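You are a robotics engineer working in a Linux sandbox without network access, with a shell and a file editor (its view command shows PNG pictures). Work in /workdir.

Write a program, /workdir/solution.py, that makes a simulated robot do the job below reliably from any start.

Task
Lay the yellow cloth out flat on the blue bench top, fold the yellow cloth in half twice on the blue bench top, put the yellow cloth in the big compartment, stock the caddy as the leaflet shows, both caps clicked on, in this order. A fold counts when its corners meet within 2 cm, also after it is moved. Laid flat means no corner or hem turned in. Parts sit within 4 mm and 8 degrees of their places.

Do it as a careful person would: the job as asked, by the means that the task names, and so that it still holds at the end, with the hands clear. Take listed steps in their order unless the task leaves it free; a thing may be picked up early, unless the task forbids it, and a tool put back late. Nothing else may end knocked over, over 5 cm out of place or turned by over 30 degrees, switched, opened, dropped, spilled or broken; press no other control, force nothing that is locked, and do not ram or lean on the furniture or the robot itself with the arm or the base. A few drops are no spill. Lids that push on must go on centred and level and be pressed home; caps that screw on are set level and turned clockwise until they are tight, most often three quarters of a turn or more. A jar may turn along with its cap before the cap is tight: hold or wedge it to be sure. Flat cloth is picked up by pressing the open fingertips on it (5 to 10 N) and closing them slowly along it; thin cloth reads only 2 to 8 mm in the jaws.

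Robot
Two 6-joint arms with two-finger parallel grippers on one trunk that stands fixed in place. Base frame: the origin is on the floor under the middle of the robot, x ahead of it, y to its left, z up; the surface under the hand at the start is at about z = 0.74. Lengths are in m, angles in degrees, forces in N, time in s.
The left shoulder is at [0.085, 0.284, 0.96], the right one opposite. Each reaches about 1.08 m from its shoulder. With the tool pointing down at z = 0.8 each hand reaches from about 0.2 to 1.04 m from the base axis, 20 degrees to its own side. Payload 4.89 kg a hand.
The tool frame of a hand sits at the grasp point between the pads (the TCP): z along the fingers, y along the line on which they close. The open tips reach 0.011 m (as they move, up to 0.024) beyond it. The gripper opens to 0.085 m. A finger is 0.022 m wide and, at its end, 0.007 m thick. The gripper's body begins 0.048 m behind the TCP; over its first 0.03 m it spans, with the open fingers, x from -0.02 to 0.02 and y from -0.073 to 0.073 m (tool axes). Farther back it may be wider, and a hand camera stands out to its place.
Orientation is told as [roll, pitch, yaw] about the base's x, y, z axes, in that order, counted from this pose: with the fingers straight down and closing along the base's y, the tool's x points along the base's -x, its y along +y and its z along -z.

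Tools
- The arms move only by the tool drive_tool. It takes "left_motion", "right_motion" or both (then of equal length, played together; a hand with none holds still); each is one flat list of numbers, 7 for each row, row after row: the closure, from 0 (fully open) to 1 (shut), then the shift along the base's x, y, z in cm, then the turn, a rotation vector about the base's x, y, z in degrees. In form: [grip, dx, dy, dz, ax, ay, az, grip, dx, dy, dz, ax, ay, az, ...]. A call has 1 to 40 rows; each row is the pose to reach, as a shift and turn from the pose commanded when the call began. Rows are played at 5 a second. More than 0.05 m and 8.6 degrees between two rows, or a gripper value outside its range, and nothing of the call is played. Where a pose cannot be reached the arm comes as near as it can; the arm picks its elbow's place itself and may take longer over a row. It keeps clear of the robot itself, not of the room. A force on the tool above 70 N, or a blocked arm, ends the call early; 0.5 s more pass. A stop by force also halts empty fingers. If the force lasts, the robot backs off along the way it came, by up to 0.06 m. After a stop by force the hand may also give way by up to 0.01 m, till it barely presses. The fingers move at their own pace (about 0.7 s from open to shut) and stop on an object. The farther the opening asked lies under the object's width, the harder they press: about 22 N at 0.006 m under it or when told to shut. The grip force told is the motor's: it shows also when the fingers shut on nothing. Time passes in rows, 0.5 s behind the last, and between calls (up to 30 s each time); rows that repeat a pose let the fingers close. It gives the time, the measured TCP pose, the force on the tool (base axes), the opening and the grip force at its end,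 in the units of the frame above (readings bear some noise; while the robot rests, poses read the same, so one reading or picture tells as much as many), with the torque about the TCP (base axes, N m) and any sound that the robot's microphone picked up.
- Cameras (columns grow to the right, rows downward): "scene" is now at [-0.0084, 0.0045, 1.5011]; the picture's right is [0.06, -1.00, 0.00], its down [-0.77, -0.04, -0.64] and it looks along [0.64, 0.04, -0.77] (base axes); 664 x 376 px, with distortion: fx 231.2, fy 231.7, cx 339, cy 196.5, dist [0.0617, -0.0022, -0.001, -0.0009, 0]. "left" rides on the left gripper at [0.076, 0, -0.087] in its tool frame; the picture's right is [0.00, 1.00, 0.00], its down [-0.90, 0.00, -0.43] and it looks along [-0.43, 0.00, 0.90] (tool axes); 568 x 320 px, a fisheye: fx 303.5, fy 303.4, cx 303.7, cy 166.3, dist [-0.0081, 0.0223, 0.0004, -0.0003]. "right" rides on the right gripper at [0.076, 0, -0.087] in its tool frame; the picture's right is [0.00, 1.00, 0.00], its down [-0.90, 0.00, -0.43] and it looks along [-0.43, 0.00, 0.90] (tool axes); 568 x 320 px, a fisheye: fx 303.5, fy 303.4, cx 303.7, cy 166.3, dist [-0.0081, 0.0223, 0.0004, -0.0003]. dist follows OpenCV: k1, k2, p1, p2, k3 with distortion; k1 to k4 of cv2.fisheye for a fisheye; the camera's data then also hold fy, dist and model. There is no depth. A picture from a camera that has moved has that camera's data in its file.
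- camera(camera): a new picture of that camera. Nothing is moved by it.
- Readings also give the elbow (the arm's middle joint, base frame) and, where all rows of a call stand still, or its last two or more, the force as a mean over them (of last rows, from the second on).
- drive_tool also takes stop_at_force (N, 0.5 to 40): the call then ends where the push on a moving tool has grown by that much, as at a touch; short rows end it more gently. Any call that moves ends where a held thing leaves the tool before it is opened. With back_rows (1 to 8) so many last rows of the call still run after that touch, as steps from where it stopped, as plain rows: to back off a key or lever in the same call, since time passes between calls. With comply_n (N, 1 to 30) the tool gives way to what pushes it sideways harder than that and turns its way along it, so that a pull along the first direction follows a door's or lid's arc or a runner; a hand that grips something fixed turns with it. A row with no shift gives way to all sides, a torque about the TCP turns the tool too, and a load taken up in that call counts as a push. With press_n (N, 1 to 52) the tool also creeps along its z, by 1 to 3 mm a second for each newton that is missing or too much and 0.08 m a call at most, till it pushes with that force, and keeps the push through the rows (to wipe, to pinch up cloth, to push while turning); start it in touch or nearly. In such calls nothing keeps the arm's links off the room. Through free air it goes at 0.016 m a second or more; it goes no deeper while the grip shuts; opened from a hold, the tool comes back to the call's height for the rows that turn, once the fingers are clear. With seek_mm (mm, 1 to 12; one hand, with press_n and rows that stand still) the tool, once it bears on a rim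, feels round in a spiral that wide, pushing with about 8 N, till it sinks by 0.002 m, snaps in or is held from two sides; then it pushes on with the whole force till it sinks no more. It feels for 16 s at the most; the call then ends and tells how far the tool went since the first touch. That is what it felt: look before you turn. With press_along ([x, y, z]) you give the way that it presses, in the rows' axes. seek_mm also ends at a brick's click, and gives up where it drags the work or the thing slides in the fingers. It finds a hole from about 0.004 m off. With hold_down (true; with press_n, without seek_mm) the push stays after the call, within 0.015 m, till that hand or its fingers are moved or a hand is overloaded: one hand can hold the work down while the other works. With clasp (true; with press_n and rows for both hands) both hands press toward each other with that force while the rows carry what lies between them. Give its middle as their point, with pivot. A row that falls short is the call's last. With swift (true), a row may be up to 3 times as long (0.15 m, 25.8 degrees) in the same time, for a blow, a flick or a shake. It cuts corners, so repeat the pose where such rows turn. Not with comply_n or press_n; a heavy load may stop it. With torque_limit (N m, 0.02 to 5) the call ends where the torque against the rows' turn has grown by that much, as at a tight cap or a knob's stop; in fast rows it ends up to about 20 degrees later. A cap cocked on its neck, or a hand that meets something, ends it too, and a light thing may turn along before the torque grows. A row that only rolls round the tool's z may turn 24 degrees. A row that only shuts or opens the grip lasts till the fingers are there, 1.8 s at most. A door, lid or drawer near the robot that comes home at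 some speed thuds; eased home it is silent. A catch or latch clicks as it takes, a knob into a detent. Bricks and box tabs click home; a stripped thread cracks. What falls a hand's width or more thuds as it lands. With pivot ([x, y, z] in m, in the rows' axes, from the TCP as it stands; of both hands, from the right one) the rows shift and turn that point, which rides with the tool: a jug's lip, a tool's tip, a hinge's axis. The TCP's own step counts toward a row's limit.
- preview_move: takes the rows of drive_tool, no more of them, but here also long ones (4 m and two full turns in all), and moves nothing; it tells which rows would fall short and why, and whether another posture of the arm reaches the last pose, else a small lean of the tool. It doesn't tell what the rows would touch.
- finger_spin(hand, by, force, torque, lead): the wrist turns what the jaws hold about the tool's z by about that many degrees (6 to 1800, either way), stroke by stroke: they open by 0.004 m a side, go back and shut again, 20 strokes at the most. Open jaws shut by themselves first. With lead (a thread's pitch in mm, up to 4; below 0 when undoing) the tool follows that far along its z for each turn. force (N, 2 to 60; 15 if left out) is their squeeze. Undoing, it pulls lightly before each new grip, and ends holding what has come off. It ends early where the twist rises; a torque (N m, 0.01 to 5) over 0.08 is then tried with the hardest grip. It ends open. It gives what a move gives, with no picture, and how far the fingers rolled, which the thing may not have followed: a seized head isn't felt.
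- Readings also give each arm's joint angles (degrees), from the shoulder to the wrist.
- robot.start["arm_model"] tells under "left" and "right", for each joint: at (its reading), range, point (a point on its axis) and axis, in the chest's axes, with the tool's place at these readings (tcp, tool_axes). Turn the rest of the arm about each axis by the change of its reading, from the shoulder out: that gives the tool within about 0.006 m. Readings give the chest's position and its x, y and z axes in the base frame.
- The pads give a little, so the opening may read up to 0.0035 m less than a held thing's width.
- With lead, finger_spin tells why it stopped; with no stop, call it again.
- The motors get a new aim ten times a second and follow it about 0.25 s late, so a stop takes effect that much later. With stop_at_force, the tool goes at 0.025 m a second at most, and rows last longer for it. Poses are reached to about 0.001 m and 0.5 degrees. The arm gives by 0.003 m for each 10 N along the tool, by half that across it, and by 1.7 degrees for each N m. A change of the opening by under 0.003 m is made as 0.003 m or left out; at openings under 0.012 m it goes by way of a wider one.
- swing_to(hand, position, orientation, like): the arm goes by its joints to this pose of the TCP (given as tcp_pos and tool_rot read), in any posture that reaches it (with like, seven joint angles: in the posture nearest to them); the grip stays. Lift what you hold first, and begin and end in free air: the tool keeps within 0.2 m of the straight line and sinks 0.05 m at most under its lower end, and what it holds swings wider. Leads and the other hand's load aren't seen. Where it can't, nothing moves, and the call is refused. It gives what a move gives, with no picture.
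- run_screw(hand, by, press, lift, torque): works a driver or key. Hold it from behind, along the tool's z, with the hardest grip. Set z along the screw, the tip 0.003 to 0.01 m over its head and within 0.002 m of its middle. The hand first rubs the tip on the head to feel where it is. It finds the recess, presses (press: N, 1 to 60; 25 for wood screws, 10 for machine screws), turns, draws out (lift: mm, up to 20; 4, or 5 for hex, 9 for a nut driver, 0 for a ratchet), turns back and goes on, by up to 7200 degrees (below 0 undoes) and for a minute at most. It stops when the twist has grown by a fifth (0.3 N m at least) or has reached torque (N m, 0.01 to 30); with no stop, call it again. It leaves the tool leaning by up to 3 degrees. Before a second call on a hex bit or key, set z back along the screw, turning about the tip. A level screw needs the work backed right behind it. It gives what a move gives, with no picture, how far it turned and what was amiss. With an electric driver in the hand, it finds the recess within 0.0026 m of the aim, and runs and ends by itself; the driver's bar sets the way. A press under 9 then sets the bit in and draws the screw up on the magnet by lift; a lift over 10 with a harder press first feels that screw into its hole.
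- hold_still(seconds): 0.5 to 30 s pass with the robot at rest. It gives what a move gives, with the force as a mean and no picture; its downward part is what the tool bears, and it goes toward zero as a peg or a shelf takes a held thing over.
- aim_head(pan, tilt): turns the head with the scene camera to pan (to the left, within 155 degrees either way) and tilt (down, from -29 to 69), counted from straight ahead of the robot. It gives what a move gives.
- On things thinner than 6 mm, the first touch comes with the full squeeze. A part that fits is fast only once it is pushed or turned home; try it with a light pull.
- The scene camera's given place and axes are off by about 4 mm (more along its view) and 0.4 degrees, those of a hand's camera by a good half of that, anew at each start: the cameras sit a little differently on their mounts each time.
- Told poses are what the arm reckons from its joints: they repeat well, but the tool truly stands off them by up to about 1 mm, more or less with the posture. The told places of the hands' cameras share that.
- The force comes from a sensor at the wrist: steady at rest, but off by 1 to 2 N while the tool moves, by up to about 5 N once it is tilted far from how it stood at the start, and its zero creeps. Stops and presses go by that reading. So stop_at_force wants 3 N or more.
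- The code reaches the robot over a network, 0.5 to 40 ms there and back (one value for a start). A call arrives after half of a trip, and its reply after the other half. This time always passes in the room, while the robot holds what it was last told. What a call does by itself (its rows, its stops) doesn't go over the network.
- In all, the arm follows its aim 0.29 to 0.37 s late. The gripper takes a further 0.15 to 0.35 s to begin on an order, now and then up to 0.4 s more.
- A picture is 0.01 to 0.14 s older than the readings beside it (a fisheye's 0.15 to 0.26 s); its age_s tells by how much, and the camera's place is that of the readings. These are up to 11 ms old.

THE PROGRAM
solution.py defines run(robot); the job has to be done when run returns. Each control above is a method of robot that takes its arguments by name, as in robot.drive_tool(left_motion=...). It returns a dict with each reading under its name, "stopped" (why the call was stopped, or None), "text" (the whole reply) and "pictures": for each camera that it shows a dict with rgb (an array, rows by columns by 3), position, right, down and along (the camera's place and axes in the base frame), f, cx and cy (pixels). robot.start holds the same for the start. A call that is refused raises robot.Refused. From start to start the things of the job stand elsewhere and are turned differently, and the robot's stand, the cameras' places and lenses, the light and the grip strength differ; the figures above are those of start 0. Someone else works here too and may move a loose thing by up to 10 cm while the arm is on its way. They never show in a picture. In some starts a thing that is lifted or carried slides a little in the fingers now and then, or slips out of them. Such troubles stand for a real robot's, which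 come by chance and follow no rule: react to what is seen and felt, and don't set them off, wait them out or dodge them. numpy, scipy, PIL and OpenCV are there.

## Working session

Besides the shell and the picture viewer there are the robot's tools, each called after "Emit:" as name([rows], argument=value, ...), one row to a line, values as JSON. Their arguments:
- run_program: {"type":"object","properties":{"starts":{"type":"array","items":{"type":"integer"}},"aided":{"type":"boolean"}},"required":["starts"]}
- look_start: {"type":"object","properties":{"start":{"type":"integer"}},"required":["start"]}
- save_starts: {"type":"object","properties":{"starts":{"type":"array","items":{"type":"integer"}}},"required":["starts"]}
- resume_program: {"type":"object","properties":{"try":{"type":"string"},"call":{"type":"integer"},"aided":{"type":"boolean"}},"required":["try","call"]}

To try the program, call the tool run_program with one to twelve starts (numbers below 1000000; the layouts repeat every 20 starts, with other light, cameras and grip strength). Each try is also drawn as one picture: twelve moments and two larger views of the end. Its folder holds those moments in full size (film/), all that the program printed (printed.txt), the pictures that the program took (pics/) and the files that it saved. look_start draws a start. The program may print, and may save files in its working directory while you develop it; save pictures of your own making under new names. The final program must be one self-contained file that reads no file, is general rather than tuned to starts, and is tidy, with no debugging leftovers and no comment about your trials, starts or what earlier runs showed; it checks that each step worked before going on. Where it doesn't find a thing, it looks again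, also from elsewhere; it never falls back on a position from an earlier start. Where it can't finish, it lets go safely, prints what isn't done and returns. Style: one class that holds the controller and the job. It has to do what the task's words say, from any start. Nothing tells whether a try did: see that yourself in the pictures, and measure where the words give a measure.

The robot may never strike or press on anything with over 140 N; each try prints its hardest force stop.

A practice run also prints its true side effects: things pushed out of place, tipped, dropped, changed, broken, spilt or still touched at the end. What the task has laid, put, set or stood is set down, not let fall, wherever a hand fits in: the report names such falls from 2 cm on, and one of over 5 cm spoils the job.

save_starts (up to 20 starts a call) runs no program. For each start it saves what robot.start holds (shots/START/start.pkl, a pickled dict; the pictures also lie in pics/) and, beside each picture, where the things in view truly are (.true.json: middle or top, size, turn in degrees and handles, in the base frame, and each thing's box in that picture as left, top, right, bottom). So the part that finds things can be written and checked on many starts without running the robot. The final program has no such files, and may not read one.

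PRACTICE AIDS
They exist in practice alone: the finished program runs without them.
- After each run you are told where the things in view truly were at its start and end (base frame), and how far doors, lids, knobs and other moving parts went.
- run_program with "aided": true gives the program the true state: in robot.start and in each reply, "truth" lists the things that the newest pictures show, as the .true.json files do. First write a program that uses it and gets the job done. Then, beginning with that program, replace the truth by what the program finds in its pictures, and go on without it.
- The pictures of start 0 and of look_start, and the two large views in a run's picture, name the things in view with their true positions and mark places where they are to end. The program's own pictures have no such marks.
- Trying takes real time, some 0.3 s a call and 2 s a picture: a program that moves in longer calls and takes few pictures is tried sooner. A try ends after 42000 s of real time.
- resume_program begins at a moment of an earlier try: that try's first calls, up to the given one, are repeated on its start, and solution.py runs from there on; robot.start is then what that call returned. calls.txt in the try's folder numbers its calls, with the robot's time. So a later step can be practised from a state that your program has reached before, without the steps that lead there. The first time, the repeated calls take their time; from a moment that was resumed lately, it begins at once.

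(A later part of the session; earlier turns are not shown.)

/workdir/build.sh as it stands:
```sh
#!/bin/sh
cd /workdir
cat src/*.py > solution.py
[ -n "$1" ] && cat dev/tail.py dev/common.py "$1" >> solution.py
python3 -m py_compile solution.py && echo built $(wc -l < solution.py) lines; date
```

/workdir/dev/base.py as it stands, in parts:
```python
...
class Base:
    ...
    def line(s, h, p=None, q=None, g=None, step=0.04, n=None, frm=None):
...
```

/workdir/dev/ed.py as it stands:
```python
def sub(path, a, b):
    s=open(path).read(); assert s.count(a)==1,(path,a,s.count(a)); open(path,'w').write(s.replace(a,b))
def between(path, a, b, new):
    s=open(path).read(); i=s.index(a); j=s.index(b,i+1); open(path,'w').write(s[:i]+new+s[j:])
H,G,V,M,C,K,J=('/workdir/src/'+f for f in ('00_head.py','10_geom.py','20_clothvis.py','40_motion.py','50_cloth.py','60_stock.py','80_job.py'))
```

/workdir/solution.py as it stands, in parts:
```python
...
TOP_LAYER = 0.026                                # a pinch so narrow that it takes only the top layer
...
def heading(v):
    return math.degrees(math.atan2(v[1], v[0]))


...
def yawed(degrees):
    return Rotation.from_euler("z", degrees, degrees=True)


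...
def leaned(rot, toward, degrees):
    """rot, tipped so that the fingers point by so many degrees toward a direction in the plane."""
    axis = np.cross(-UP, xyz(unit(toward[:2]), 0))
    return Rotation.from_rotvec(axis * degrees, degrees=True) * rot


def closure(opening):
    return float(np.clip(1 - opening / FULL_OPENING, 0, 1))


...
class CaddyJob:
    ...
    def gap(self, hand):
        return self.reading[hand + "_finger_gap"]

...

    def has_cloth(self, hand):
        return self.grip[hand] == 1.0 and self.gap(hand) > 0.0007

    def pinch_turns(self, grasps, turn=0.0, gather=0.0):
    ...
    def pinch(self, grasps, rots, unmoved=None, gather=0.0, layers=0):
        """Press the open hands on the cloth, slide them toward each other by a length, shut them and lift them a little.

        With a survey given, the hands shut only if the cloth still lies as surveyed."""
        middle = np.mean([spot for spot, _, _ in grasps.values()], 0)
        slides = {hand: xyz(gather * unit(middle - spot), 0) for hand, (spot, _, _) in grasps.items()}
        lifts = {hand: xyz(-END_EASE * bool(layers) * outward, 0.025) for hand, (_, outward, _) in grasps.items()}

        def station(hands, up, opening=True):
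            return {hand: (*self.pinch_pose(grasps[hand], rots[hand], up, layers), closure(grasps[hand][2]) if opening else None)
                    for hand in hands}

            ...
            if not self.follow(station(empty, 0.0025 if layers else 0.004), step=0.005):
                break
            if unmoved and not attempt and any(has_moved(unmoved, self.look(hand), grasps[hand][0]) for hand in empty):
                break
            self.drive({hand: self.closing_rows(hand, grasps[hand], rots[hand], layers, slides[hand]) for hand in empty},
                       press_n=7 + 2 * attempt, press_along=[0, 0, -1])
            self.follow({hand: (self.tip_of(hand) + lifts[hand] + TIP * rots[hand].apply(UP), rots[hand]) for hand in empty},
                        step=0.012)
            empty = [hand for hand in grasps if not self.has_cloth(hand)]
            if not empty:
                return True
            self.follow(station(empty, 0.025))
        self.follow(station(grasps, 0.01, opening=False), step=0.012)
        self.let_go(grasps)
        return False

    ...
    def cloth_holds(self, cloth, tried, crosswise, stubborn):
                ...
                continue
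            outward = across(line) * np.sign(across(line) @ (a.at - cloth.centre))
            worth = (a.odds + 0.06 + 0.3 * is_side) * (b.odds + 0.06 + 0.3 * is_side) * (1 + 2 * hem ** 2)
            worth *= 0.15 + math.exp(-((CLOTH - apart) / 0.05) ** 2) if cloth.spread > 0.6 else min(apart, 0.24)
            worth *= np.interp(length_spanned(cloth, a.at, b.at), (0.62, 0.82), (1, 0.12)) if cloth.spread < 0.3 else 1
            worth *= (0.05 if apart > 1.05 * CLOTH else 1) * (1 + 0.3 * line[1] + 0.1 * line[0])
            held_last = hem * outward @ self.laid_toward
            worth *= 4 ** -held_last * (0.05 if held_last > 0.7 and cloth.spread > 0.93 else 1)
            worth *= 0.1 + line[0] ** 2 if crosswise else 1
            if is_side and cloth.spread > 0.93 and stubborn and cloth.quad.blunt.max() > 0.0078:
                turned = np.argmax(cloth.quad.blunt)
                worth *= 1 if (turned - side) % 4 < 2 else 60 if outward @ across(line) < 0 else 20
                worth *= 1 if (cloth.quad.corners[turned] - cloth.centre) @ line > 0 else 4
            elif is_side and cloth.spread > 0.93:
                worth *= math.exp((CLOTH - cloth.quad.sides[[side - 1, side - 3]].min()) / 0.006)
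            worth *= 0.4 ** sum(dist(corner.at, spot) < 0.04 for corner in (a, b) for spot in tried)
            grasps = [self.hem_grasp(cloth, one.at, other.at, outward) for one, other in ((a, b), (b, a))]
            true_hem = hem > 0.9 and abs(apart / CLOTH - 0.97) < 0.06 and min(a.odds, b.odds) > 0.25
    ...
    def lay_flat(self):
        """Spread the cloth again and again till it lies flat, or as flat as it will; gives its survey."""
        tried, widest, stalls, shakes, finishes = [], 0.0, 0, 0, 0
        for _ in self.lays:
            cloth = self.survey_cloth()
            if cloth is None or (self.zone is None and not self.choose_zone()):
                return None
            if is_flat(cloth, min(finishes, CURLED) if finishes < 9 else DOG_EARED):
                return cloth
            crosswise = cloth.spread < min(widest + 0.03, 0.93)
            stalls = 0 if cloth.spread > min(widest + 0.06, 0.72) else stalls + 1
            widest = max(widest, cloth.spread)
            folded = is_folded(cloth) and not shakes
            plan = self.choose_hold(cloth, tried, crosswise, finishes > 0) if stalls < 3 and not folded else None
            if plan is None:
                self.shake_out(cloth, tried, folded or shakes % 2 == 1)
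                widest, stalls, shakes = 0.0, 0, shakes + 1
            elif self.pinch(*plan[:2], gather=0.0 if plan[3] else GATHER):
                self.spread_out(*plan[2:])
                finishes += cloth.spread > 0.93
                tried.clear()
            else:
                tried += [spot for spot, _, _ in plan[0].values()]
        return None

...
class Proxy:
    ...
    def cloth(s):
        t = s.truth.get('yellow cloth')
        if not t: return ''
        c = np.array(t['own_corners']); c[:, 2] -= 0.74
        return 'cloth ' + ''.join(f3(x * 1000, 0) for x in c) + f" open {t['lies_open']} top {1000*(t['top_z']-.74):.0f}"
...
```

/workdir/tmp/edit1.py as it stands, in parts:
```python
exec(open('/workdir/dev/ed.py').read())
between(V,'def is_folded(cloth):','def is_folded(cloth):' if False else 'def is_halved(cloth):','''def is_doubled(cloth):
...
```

```bash
cd /workdir && grep -l "limit at 1[45]" runs/*/log.txt; grep -c "limit at" runs/0[4-9]*/log.txt | grep -v ":0"; grep -E "pinch<|choose_hold" runs/090_start1007/log.txt | head -40 | cut -c1-230 | sed 's/T\[[^]]*\]//g'; grep -E "pinch<|choose_hold" runs/090_start1010/log.txt | head -12 | cut -c1-230 | sed 's/T\[[^]]*\]//g'
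```

```text
runs/029_start64/log.txt
runs/062_start137/log.txt:1
runs/083_start217/log.txt:2
runs/090_start1010/log.txt:1
  > choose_hold -> c2+30(-88) c0+28(11) near
#40 t76.9 pinch<pinch L[0.7195 -0.2376 0.8139][0 -12 -88] F[-0.4 -1.4 -0.2]  g60.5/0 R[0.5421 -0.3155 0.8144][0 0 11] F[0.2 0.2 0.6]  g44.8/0 
#41 t77.9 pinch<pinch L[0.7195 -0.2377 0.7789][0 -12 -88] F[0.2 -1.9 0.1]  g60.5/0 R[0.5420 -0.3158 0.7791][0 0 11] F[0.1 0.1 0.3]  g44.8/0 
#42 t79.1 pinch<pinch L[0.7195 -0.2376 0.7674][0 -12 -88] F[0.4 -1.7 0.2]  g60.5/0 R[0.5420 -0.3157 0.7686][0 0 11] F[-0.6 0.2 1.9]  g44.8/0 
#43 t83.5 pinch<pinch L[0.7081 -0.2423 0.7659][0 -12 -88] F[-0.9 0.2 6.5]  g1.9/43 R[0.5536 -0.3103 0.7727][0 -0 11] F[0.8 1.9 8.2]  g5.6/26 
#44 t85.3 pinch<pinch L[0.7086 -0.2424 0.7866][0 -12 -88] F[0.1 -2.0 -0.8]  g1.6/42 R[0.5532 -0.3113 0.7947][-0 0 11] F[0.0 0.3 0.1]  g3.2/43 
  > choose_hold -> c2+26(-80) c3+30(-1) far
#58 t125.6 pinch<pinch L[0.4613 -0.1768 0.8142][0 0 -80] F[0.4 -0.5 -0.1]  g60.0/0 R[0.5764 -0.3730 0.8142][0 -0 -2] F[-0.3 0.0 0.3]  g25.6/0 
#59 t126.7 pinch<pinch L[0.4610 -0.1768 0.7796][0 0 -80] F[-0.9 -0.4 0.3]  g60.0/0 R[0.5766 -0.3729 0.7791][0 0 -2] F[-0.3 0.0 0.3]  g25.6/0 
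#60 t127.9 pinch<pinch L[0.4612 -0.1769 0.7684][0 0 -80] F[-0.1 -0.3 0.3]  g60.0/0 R[0.5769 -0.3732 0.7683][0 -0 -2] F[-0.4 0.1 0.5]  g25.6/0 
#61 t134.9 pinch<pinch L[0.4678 -0.1877 0.7643][0 0 -80] F[-1.2 0.9 7.6]  g3.5/13 R[0.5710 -0.3629 0.7660][0 -0 -1] F[-0.6 1.1 6.6]  g0.0/26 
#62 t136.1 pinch<pinch L[0.4674 -0.1874 0.7866][0 -0 -80] F[-0.1 -0.3 -0.3]  g3.5/12 R[0.5708 -0.3629 0.7878][-0 0 -2] F[0.1 0.3 -0.1]  g0.0/26 
#63 t137.5 pinch<pinch R[0.5761 -0.3734 0.7878][-0 0 -2] F[-0.1 0.4 -0.1]  g25.9/0 
#64 t138.3 pinch<pinch R[0.5762 -0.3733 0.7777][-0 0 -2] F[0.2 0.1 0.4]  g25.9/0 
#65 t139.5 pinch<pinch R[0.5765 -0.3735 0.7669][-0 0 -2] F[0.1 0.3 0.5]  g25.9/0 
#66 t143.1 pinch<pinch R[0.5706 -0.3619 0.7660][-0 -0 -2] F[-0.8 2.1 8.9]  g0.0/32 
#67 t144.3 pinch<pinch R[0.5700 -0.3628 0.7869][0 0 -1] F[0.1 0.3 -0.1]  g0.0/32 
#68 t145.8 pinch<pinch R[0.5767 -0.3738 0.7892][-0 -0 -2] F[-0.3 0.5 0.5]  g25.9/0 
#69 t146.8 pinch<pinch L[0.4604 -0.1765 0.7740][0 -0 -80] F[0.2 -0.6 0.1]  g3.5/12 R[0.5769 -0.3737 0.7741][-0 -0 -2] F[-0.1 0.3 0.3]  g25.9/0 
  > choose_hold -> c2+37(-77) c3+28(-3) far
#77 t160.3 pinch<pinch L[0.4605 -0.1772 0.8136][0 0 -76] F[-0.1 -0.7 0.7]  g60.5/0 R[0.5765 -0.3653 0.8143][-0 0 -4] F[-0.1 -0.3 0.2]  g25.6/0 
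#78 t161.3 pinch<pinch L[0.4607 -0.1772 0.7789][0 0 -76] F[-0.4 0.0 0.4]  g60.5/0 R[0.5764 -0.3653 0.7788][-0 0 -4] F[-0.2 0.1 0.9]  g25.6/0 
#79 t162.6 pinch<pinch L[0.4610 -0.1769 0.7675][0 0 -76] F[-0.8 -0.3 -0.1]  g60.5/0 R[0.5767 -0.3653 0.7689][-0 0 -4] F[-0.6 0.3 0.4]  g25.6/0 
#80 t169.6 pinch<pinch L[0.4666 -0.1873 0.7644][0 0 -76] F[-1.1 0.7 8.3]  g2.9/43 R[0.5702 -0.3551 0.7662][-0 -0 -4] F[-0.8 0.6 5.6]  g0.0/1 
#81 t170.8 pinch<pinch L[0.4664 -0.1870 0.7858][0 0 -76] F[-0.5 -0.2 0.2]  g2.9/43 R[0.5698 -0.3554 0.7888][-0 0 -4] F[-0.3 0.0 0.0]  g0.0/0 
#82 t172.2 pinch<pinch R[0.5756 -0.3653 0.7879][-0 0 -4] F[-0.1 1.0 0.0]  g25.9/0 
#83 t173.0 pinch<pinch R[0.5758 -0.3651 0.7782][-0 0 -4] F[0.1 0.0 0.6]  g25.9/0 
#84 t174.2 pinch<pinch R[0.5761 -0.3654 0.7673][-0 0 -4] F[0.0 -0.2 0.6]  g25.9/0 
#85 t177.6 pinch<pinch R[0.5704 -0.3550 0.7660][0 0 -4] F[0.9 0.5 9.4]  g0.0/35 
#86 t178.6 pinch<pinch R[0.5697 -0.3549 0.7856][-0 0 -4] F[0.5 -0.1 0.0]  g0.0/34 STOP stopped in row 3 (right hand): the held thing left the tool; the commanded pose is now the stopped in row 3 (right hand): the 
#87 t180.0 pinch<pinch R[0.5764 -0.3655 0.7889][-0 0 -4] F[0.1 0.1 0.3]  g25.9/0 
#88 t181.1 pinch<pinch L[0.4610 -0.1771 0.7728][0 -0 -76] F[-0.2 -0.5 0.0]  g2.9/43 R[0.5765 -0.3655 0.7739][-0 0 -4] F[-0.3 0.1 0.2]  g25.9/0 
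  > choose_hold -> c2+35(-98) c3+29(-3) far
#96 t195.2 pinch<pinch L[0.4551 -0.1634 0.8129][0 -0 -98] F[-0.6 -0.5 0.1]  g60.0/0 R[0.5722 -0.3528 0.8143][-0 0 -3] F[-0.1 0.1 0.0]  g25.6/0 
#97 t196.2 pinch<pinch L[0.4550 -0.1638 0.7780][0 -0 -98] F[-0.4 0.0 0.2]  g60.0/0 R[0.5725 -0.3528 0.7793][-0 0 -3] F[0.2 0.2 0.1]  g25.6/0 
#98 t197.4 pinch<pinch L[0.4556 -0.1637 0.7674][0 -0 -98] F[-0.3 -0.2 0.4]  g60.0/0 R[0.5725 -0.3531 0.7678][-0 0 -3] F[0.4 0.0 0.1]  g25.6/0 
#99 t200.1 pinch<pinch L[0.4615 -0.1746 0.7642][0 0 -98] F[-0.1 -0.5 3.9]  g2.9/43 R[0.5663 -0.3416 0.7668][0 -0 -3] F[0.2 0.7 1.2]  g0.0/2 STOP stopped in row 7 (left hand): the held thing lef
#100 t201.3 pinch<pinch L[0.4623 -0.1747 0.7878][0 -0 -98] F[0.0 -0.7 -0.5]  g2.9/43 R[0.5667 -0.3416 0.7913][-0 0 -3] F[0.1 0.3 -0.2]  g0.0/35 
#101 t202.7 pinch<pinch R[0.5728 -0.3533 0.7888][-0 0 -3] F[-0.3 0.2 -0.3]  g25.9/0 
#102 t203.5 pinch<pinch R[0.5729 -0.3530 0.7788][-0 0 -3] F[0.0 0.1 0.3]  g25.9/0 
  > choose_hold -> c2+28(-87) c0+31(76) near
#40 t76.0 pinch<pinch L[0.6362 -0.0540 0.8135][0 -6 -87] F[-0.3 -0.2 0.1]  g45.1/0 R[0.4556 -0.1742 0.8142][0 0 76] F[0.3 -0.1 0.4]  g59.6/0 
#41 t77.2 pinch<pinch L[0.6364 -0.0545 0.7793][0 -6 -87] F[0.1 -0.2 -0.2]  g45.1/0 R[0.4556 -0.1741 0.7790][0 0 76] F[0.4 0.0 0.7]  g59.6/0 
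#42 t78.5 pinch<pinch L[0.6363 -0.0542 0.7681][0 -6 -87] F[0.1 -0.5 0.1]  g45.1/0 R[0.4556 -0.1739 0.7684][0 0 76] F[0.1 -0.1 1.2]  g59.6/0 
#43 t83.0 pinch<pinch L[0.6266 -0.0606 0.7651][0 -6 -87] F[0.2 -1.5 5.7]  g2.3/20 R[0.4663 -0.1672 0.7690][-0 -0 76] F[-0.2 0.4 6.2]  g4.0/21 
#44 t84.3 pinch<pinch L[0.6266 -0.0603 0.7870][-0 -6 -87] F[-0.6 -0.4 -0.6]  g2.3/21 R[0.4658 -0.1673 0.7916][0 0 76] F[0.2 -0.2 -0.5]  g3.6/21 
  > choose_hold -> c2+35(-66) c3+32(-17) far
#58 t126.3 pinch<pinch L[0.3619 -0.0608 0.8138][0 0 -66] F[0.4 -0.3 0.4]  g60.1/0 R[0.4835 -0.2502 0.8136][0 0 -16] F[0.3 0.2 0.1]  g26.5/0 
#59 t127.5 pinch<pinch L[0.3612 -0.0610 0.7793][0 0 -66] F[-0.1 -0.5 0.0]  g60.1/0 R[0.4838 -0.2505 0.7790][0 0 -16] F[0.8 0.2 -0.2]  g26.5/0 
#60 t128.8 pinch<pinch L[0.3613 -0.0609 0.7680][0 0 -66] F[0.6 -0.9 -0.3]  g60.1/0 R[0.4839 -0.2504 0.7681][0 0 -16] F[0.5 -0.4 -0.2]  g26.5/0 
#61 t133.7 pinch<pinch L[0.3685 -0.0716 0.7639][0 0 -66] F[-0.4 1.1 6.8]  g3.6/20 R[0.4777 -0.2402 0.7665][0 0 -16] F[-0.1 1.2 5.6]  g0.0/17 
#62 t135.0 pinch<pinch L[0.3679 -0.0713 0.7866][0 0 -66] F[0.9 -0.1 -1.1]  g3.6/21 R[0.4773 -0.2402 0.7888][-0 0 -16] F[0.6 0.0 -0.8]  g0.0/17 
```

```bash
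cd /workdir/dev; python cl.py 090_start1007 090_start1025 090_start1011 > /dev/null
```

```text
(no output)
```

View /workdir/tmp/cl.png

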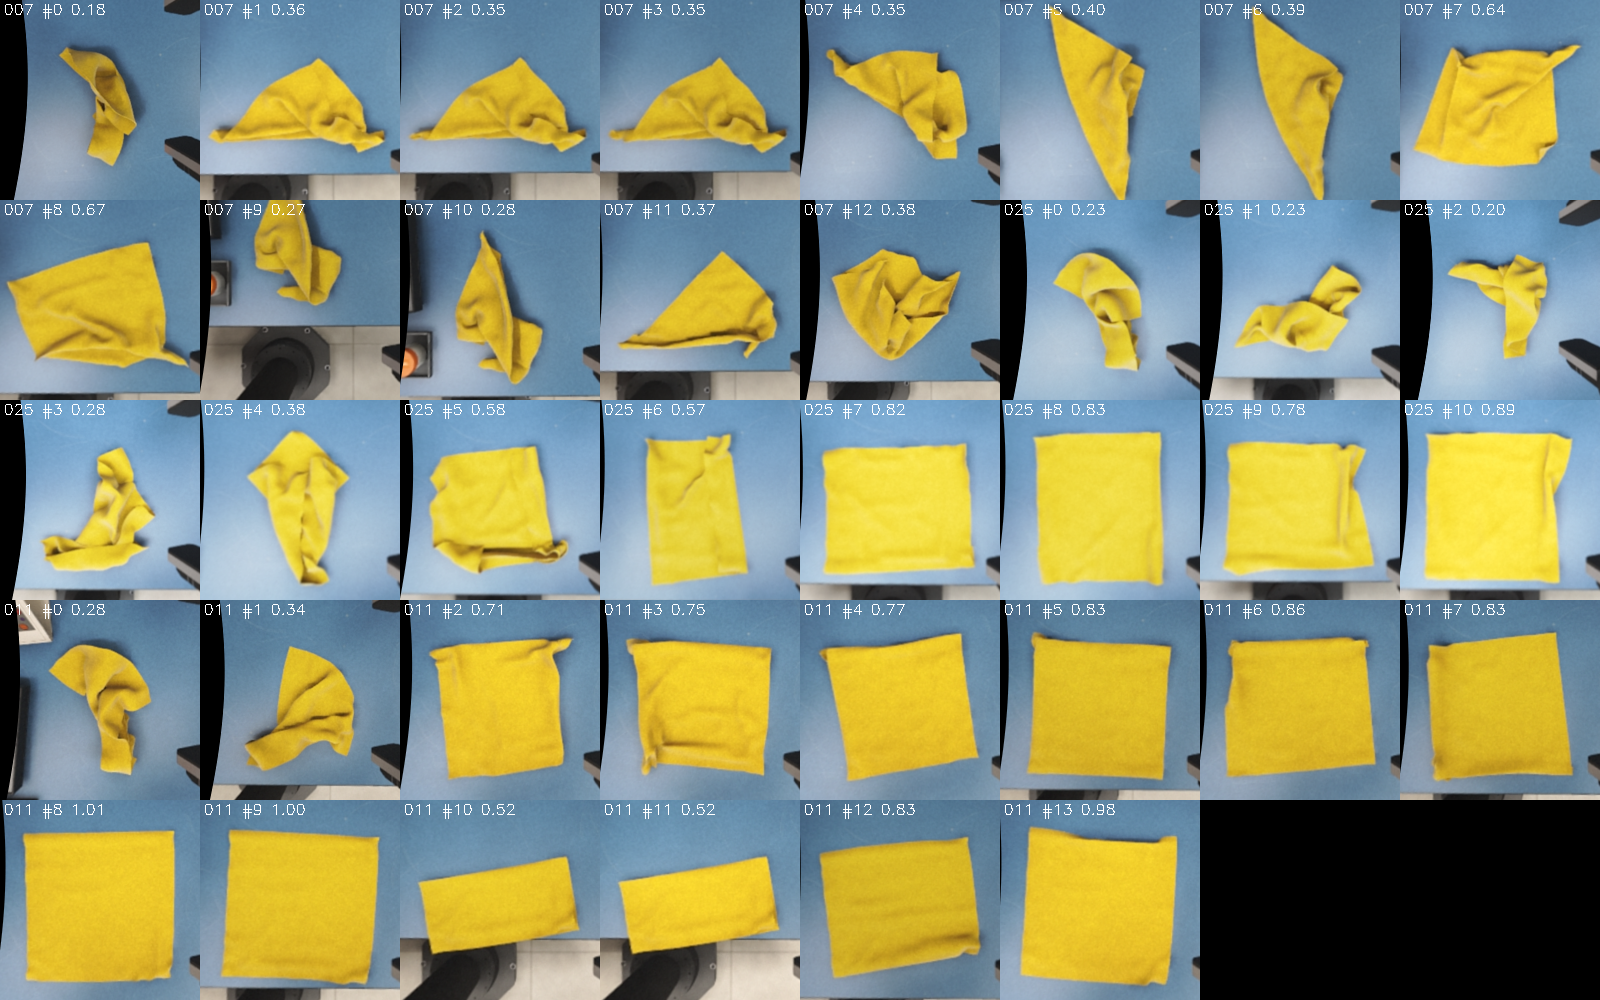

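```bash
cd /workdir && cat > tmp/edit2.py <<'EOF'
exec(open('/workdir/dev/ed.py').read())
sub(C,'''    def has_cloth(self, hand):
        return self.grip[hand] == 1.0 and self.gap(hand) > 0.0007
''','''    def has_cloth(self, hand, thickness=0.0007):
        return self.grip[hand] == 1.0 and self.gap(hand) > thickness
''')
sub(C,'''        With a survey given, the hands shut only if the cloth still lies as surveyed."""''',
'''        A hand that gets little or nothing tries again, harder and less narrowly. With a survey given, the hands shut
        only if the cloth still lies as surveyed."""''')
sub(C,'''            empty = [hand for hand in grasps if not self.has_cloth(hand)]
            if not empty:
                return True
''','''            empty = [hand for hand in grasps if not self.has_cloth(hand, 0.0007 if attempt else 0.0014)]
            if not empty:
                return True
            grasps = {hand: (spot, closing, 0.038 if opening == TOP_LAYER else opening)
                      for hand, (spot, closing, opening) in grasps.items()}
''')
sub(C,'''            worth *= 0.1 + line[0] ** 2 if crosswise else 1
''','''            worth *= (0.1 if cloth.spread < 0.93 else 0.001) + line[0] ** 2 if crosswise else 1
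''')
sub(C,'''            crosswise = cloth.spread < min(widest + 0.03, 0.93)
''','''            crosswise = cloth.spread < widest + 0.03 if cloth.spread < 0.93 else finishes in (3, 6, 9)
''')
EOF
python tmp/edit2.py && ./build.sh && python dev/e28.py 2>&1 | tail -5; awk 'length>135{print FILENAME": "FNR": "length}' solution.py; python -m pyflakes solution.py 2>&1 | head; cp -r src tmp/src_bak091; cp solution.py tmp/solution_091.py
```

```text
built 1954 lines
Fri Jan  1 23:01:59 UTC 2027
[541 -350 774][2 1 -169] [411 -393 774][50 0 11]
[649 268 818][-0 0 -0] [420 -600 1050][0 0 -0]
[649 330 782][-0 0 -0] [420 -600 1050][0 0 -0]
[649 330 782][-0 0 -0] [420 -600 1050][0 0 -0]
[649 330 842][-0 0 -0] [420 -600 1050][0 0 -0]
solution.py: 52: 136
solution.py: 884: 148
solution.py: 1490: 139
python3.13: No module named pyflakes
```

```bash
cd /workdir && awk 'length>132{print FNR": "length": "$0}' solution.py; grep -n -iE "start [0-9]|trial|debug|earlier run|TODO|print\(" solution.py
```

```text
52: 136: FOLD_ARC = ((0.1, 0.04, 0, 6), (0.25, 0.085, 0, 12), (0.5, 0.108, 8, 14), (0.77, 0.075, 30, 10), (0.9, 0.036, 45, 4), (1, 0.009, 50, 0))
884: 148:     for turns, along, aside in ((range(0, 360, 15), np.arange(-part.mark, part.height - part.mark + 0.004, 0.004), np.arange(-0.006, 0.007, 0.003)),
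1490: 139:         upright = tips_at("right", xyz(starts["right"] - 0.016 * outward - 0.003 * near, BENCH_Z + 0.012), leaned(rots["right"], -near, 4))
1541: 133:                                           leaned(yawed(heading(facing)), facing, 22)), closure(0.04)) for up in (0.04, 0.009, 0.004))
1949:            print("A call was refused:", refusal)
1950:        print("Not done: " + "; ".join(undone) if undone else "The job is done.")
```

```bash
cd /workdir && sed -n 880,890p solution.py && cat > tmp/edit3.py <<'EOF'
exec(open('/workdir/dev/ed.py').read())
P='/workdir/src/30_parts.py'
sub(H,'(0.77, 0.075, 30, 10), (0.9, 0.036, 45, 4), (1, 0.009, 50, 0))','(0.77, 0.075, 30, 10),\n            (0.9, 0.036, 45, 4), (1, 0.009, 50, 0))')
sub(P,'''np.arange(-part.mark, part.height - part.mark + 0.004, 0.004), np.arange(-0.006, 0.007, 0.003)),''','''np.arange(-part.mark, part.height - part.mark + 0.004, 0.004),
                                 np.arange(-0.006, 0.007, 0.003)),''')
sub(C,'''BENCH_Z + 0.012), leaned(rots["right"], -near, 4))''','''BENCH_Z + 0.012),
                          leaned(rots["right"], -near, 4))''')
sub(C,'''leaned(yawed(heading(facing)), facing, 22)), closure(0.04)) for up in (0.04, 0.009, 0.004))''','''leaned(yawed(heading(facing)), facing, 22)), closure(0.04))
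                                for up in (0.04, 0.009, 0.004))''')
EOF
python tmp/edit3.py && ./build.sh && python dev/e28.py 2>&1 | tail -2; awk 'length>132{print FNR": "length}' solution.py; rm -rf tmp/src_bak091; cp -r src tmp/src_bak091; cp solution.py tmp/solution_091.py; tail -5 solution.py
```

```text
def settle_lying(views, part, mark, floor):
    """The best pose of a part that lies near a place, and its likeness."""
    yaw = 0.0
    for turns, along, aside in ((range(0, 360, 15), np.arange(-part.mark, part.height - part.mark + 0.004, 0.004), np.arange(-0.006, 0.007, 0.003)),
                                (np.arange(-12, 13, 2), np.arange(-0.004, 0.005, 0.002), np.arange(-0.006, 0.007, 0.001))):
        fits = []
        for turn in turns:
            shifts = placed(np.r_[0, 0, yaw + turn], list(itertools.product(-along, aside)))
            scores = likeness(views, part, lying_pose(part, mark, yaw + turn, floor), at_height(shifts, 0))
            fits.append((scores.max(), yaw + turn, *(mark + shifts[np.argmax(scores)])))
built 1958 lines
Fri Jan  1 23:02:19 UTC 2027
[649 330 782][-0 0 -0] [420 -600 1050][0 0 -0]
[649 330 842][-0 0 -0] [420 -600 1050][0 0 -0]
        print("Not done: " + "; ".join(undone) if undone else "The job is done.")


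def run(robot):
    CaddyJob(robot).run()
```

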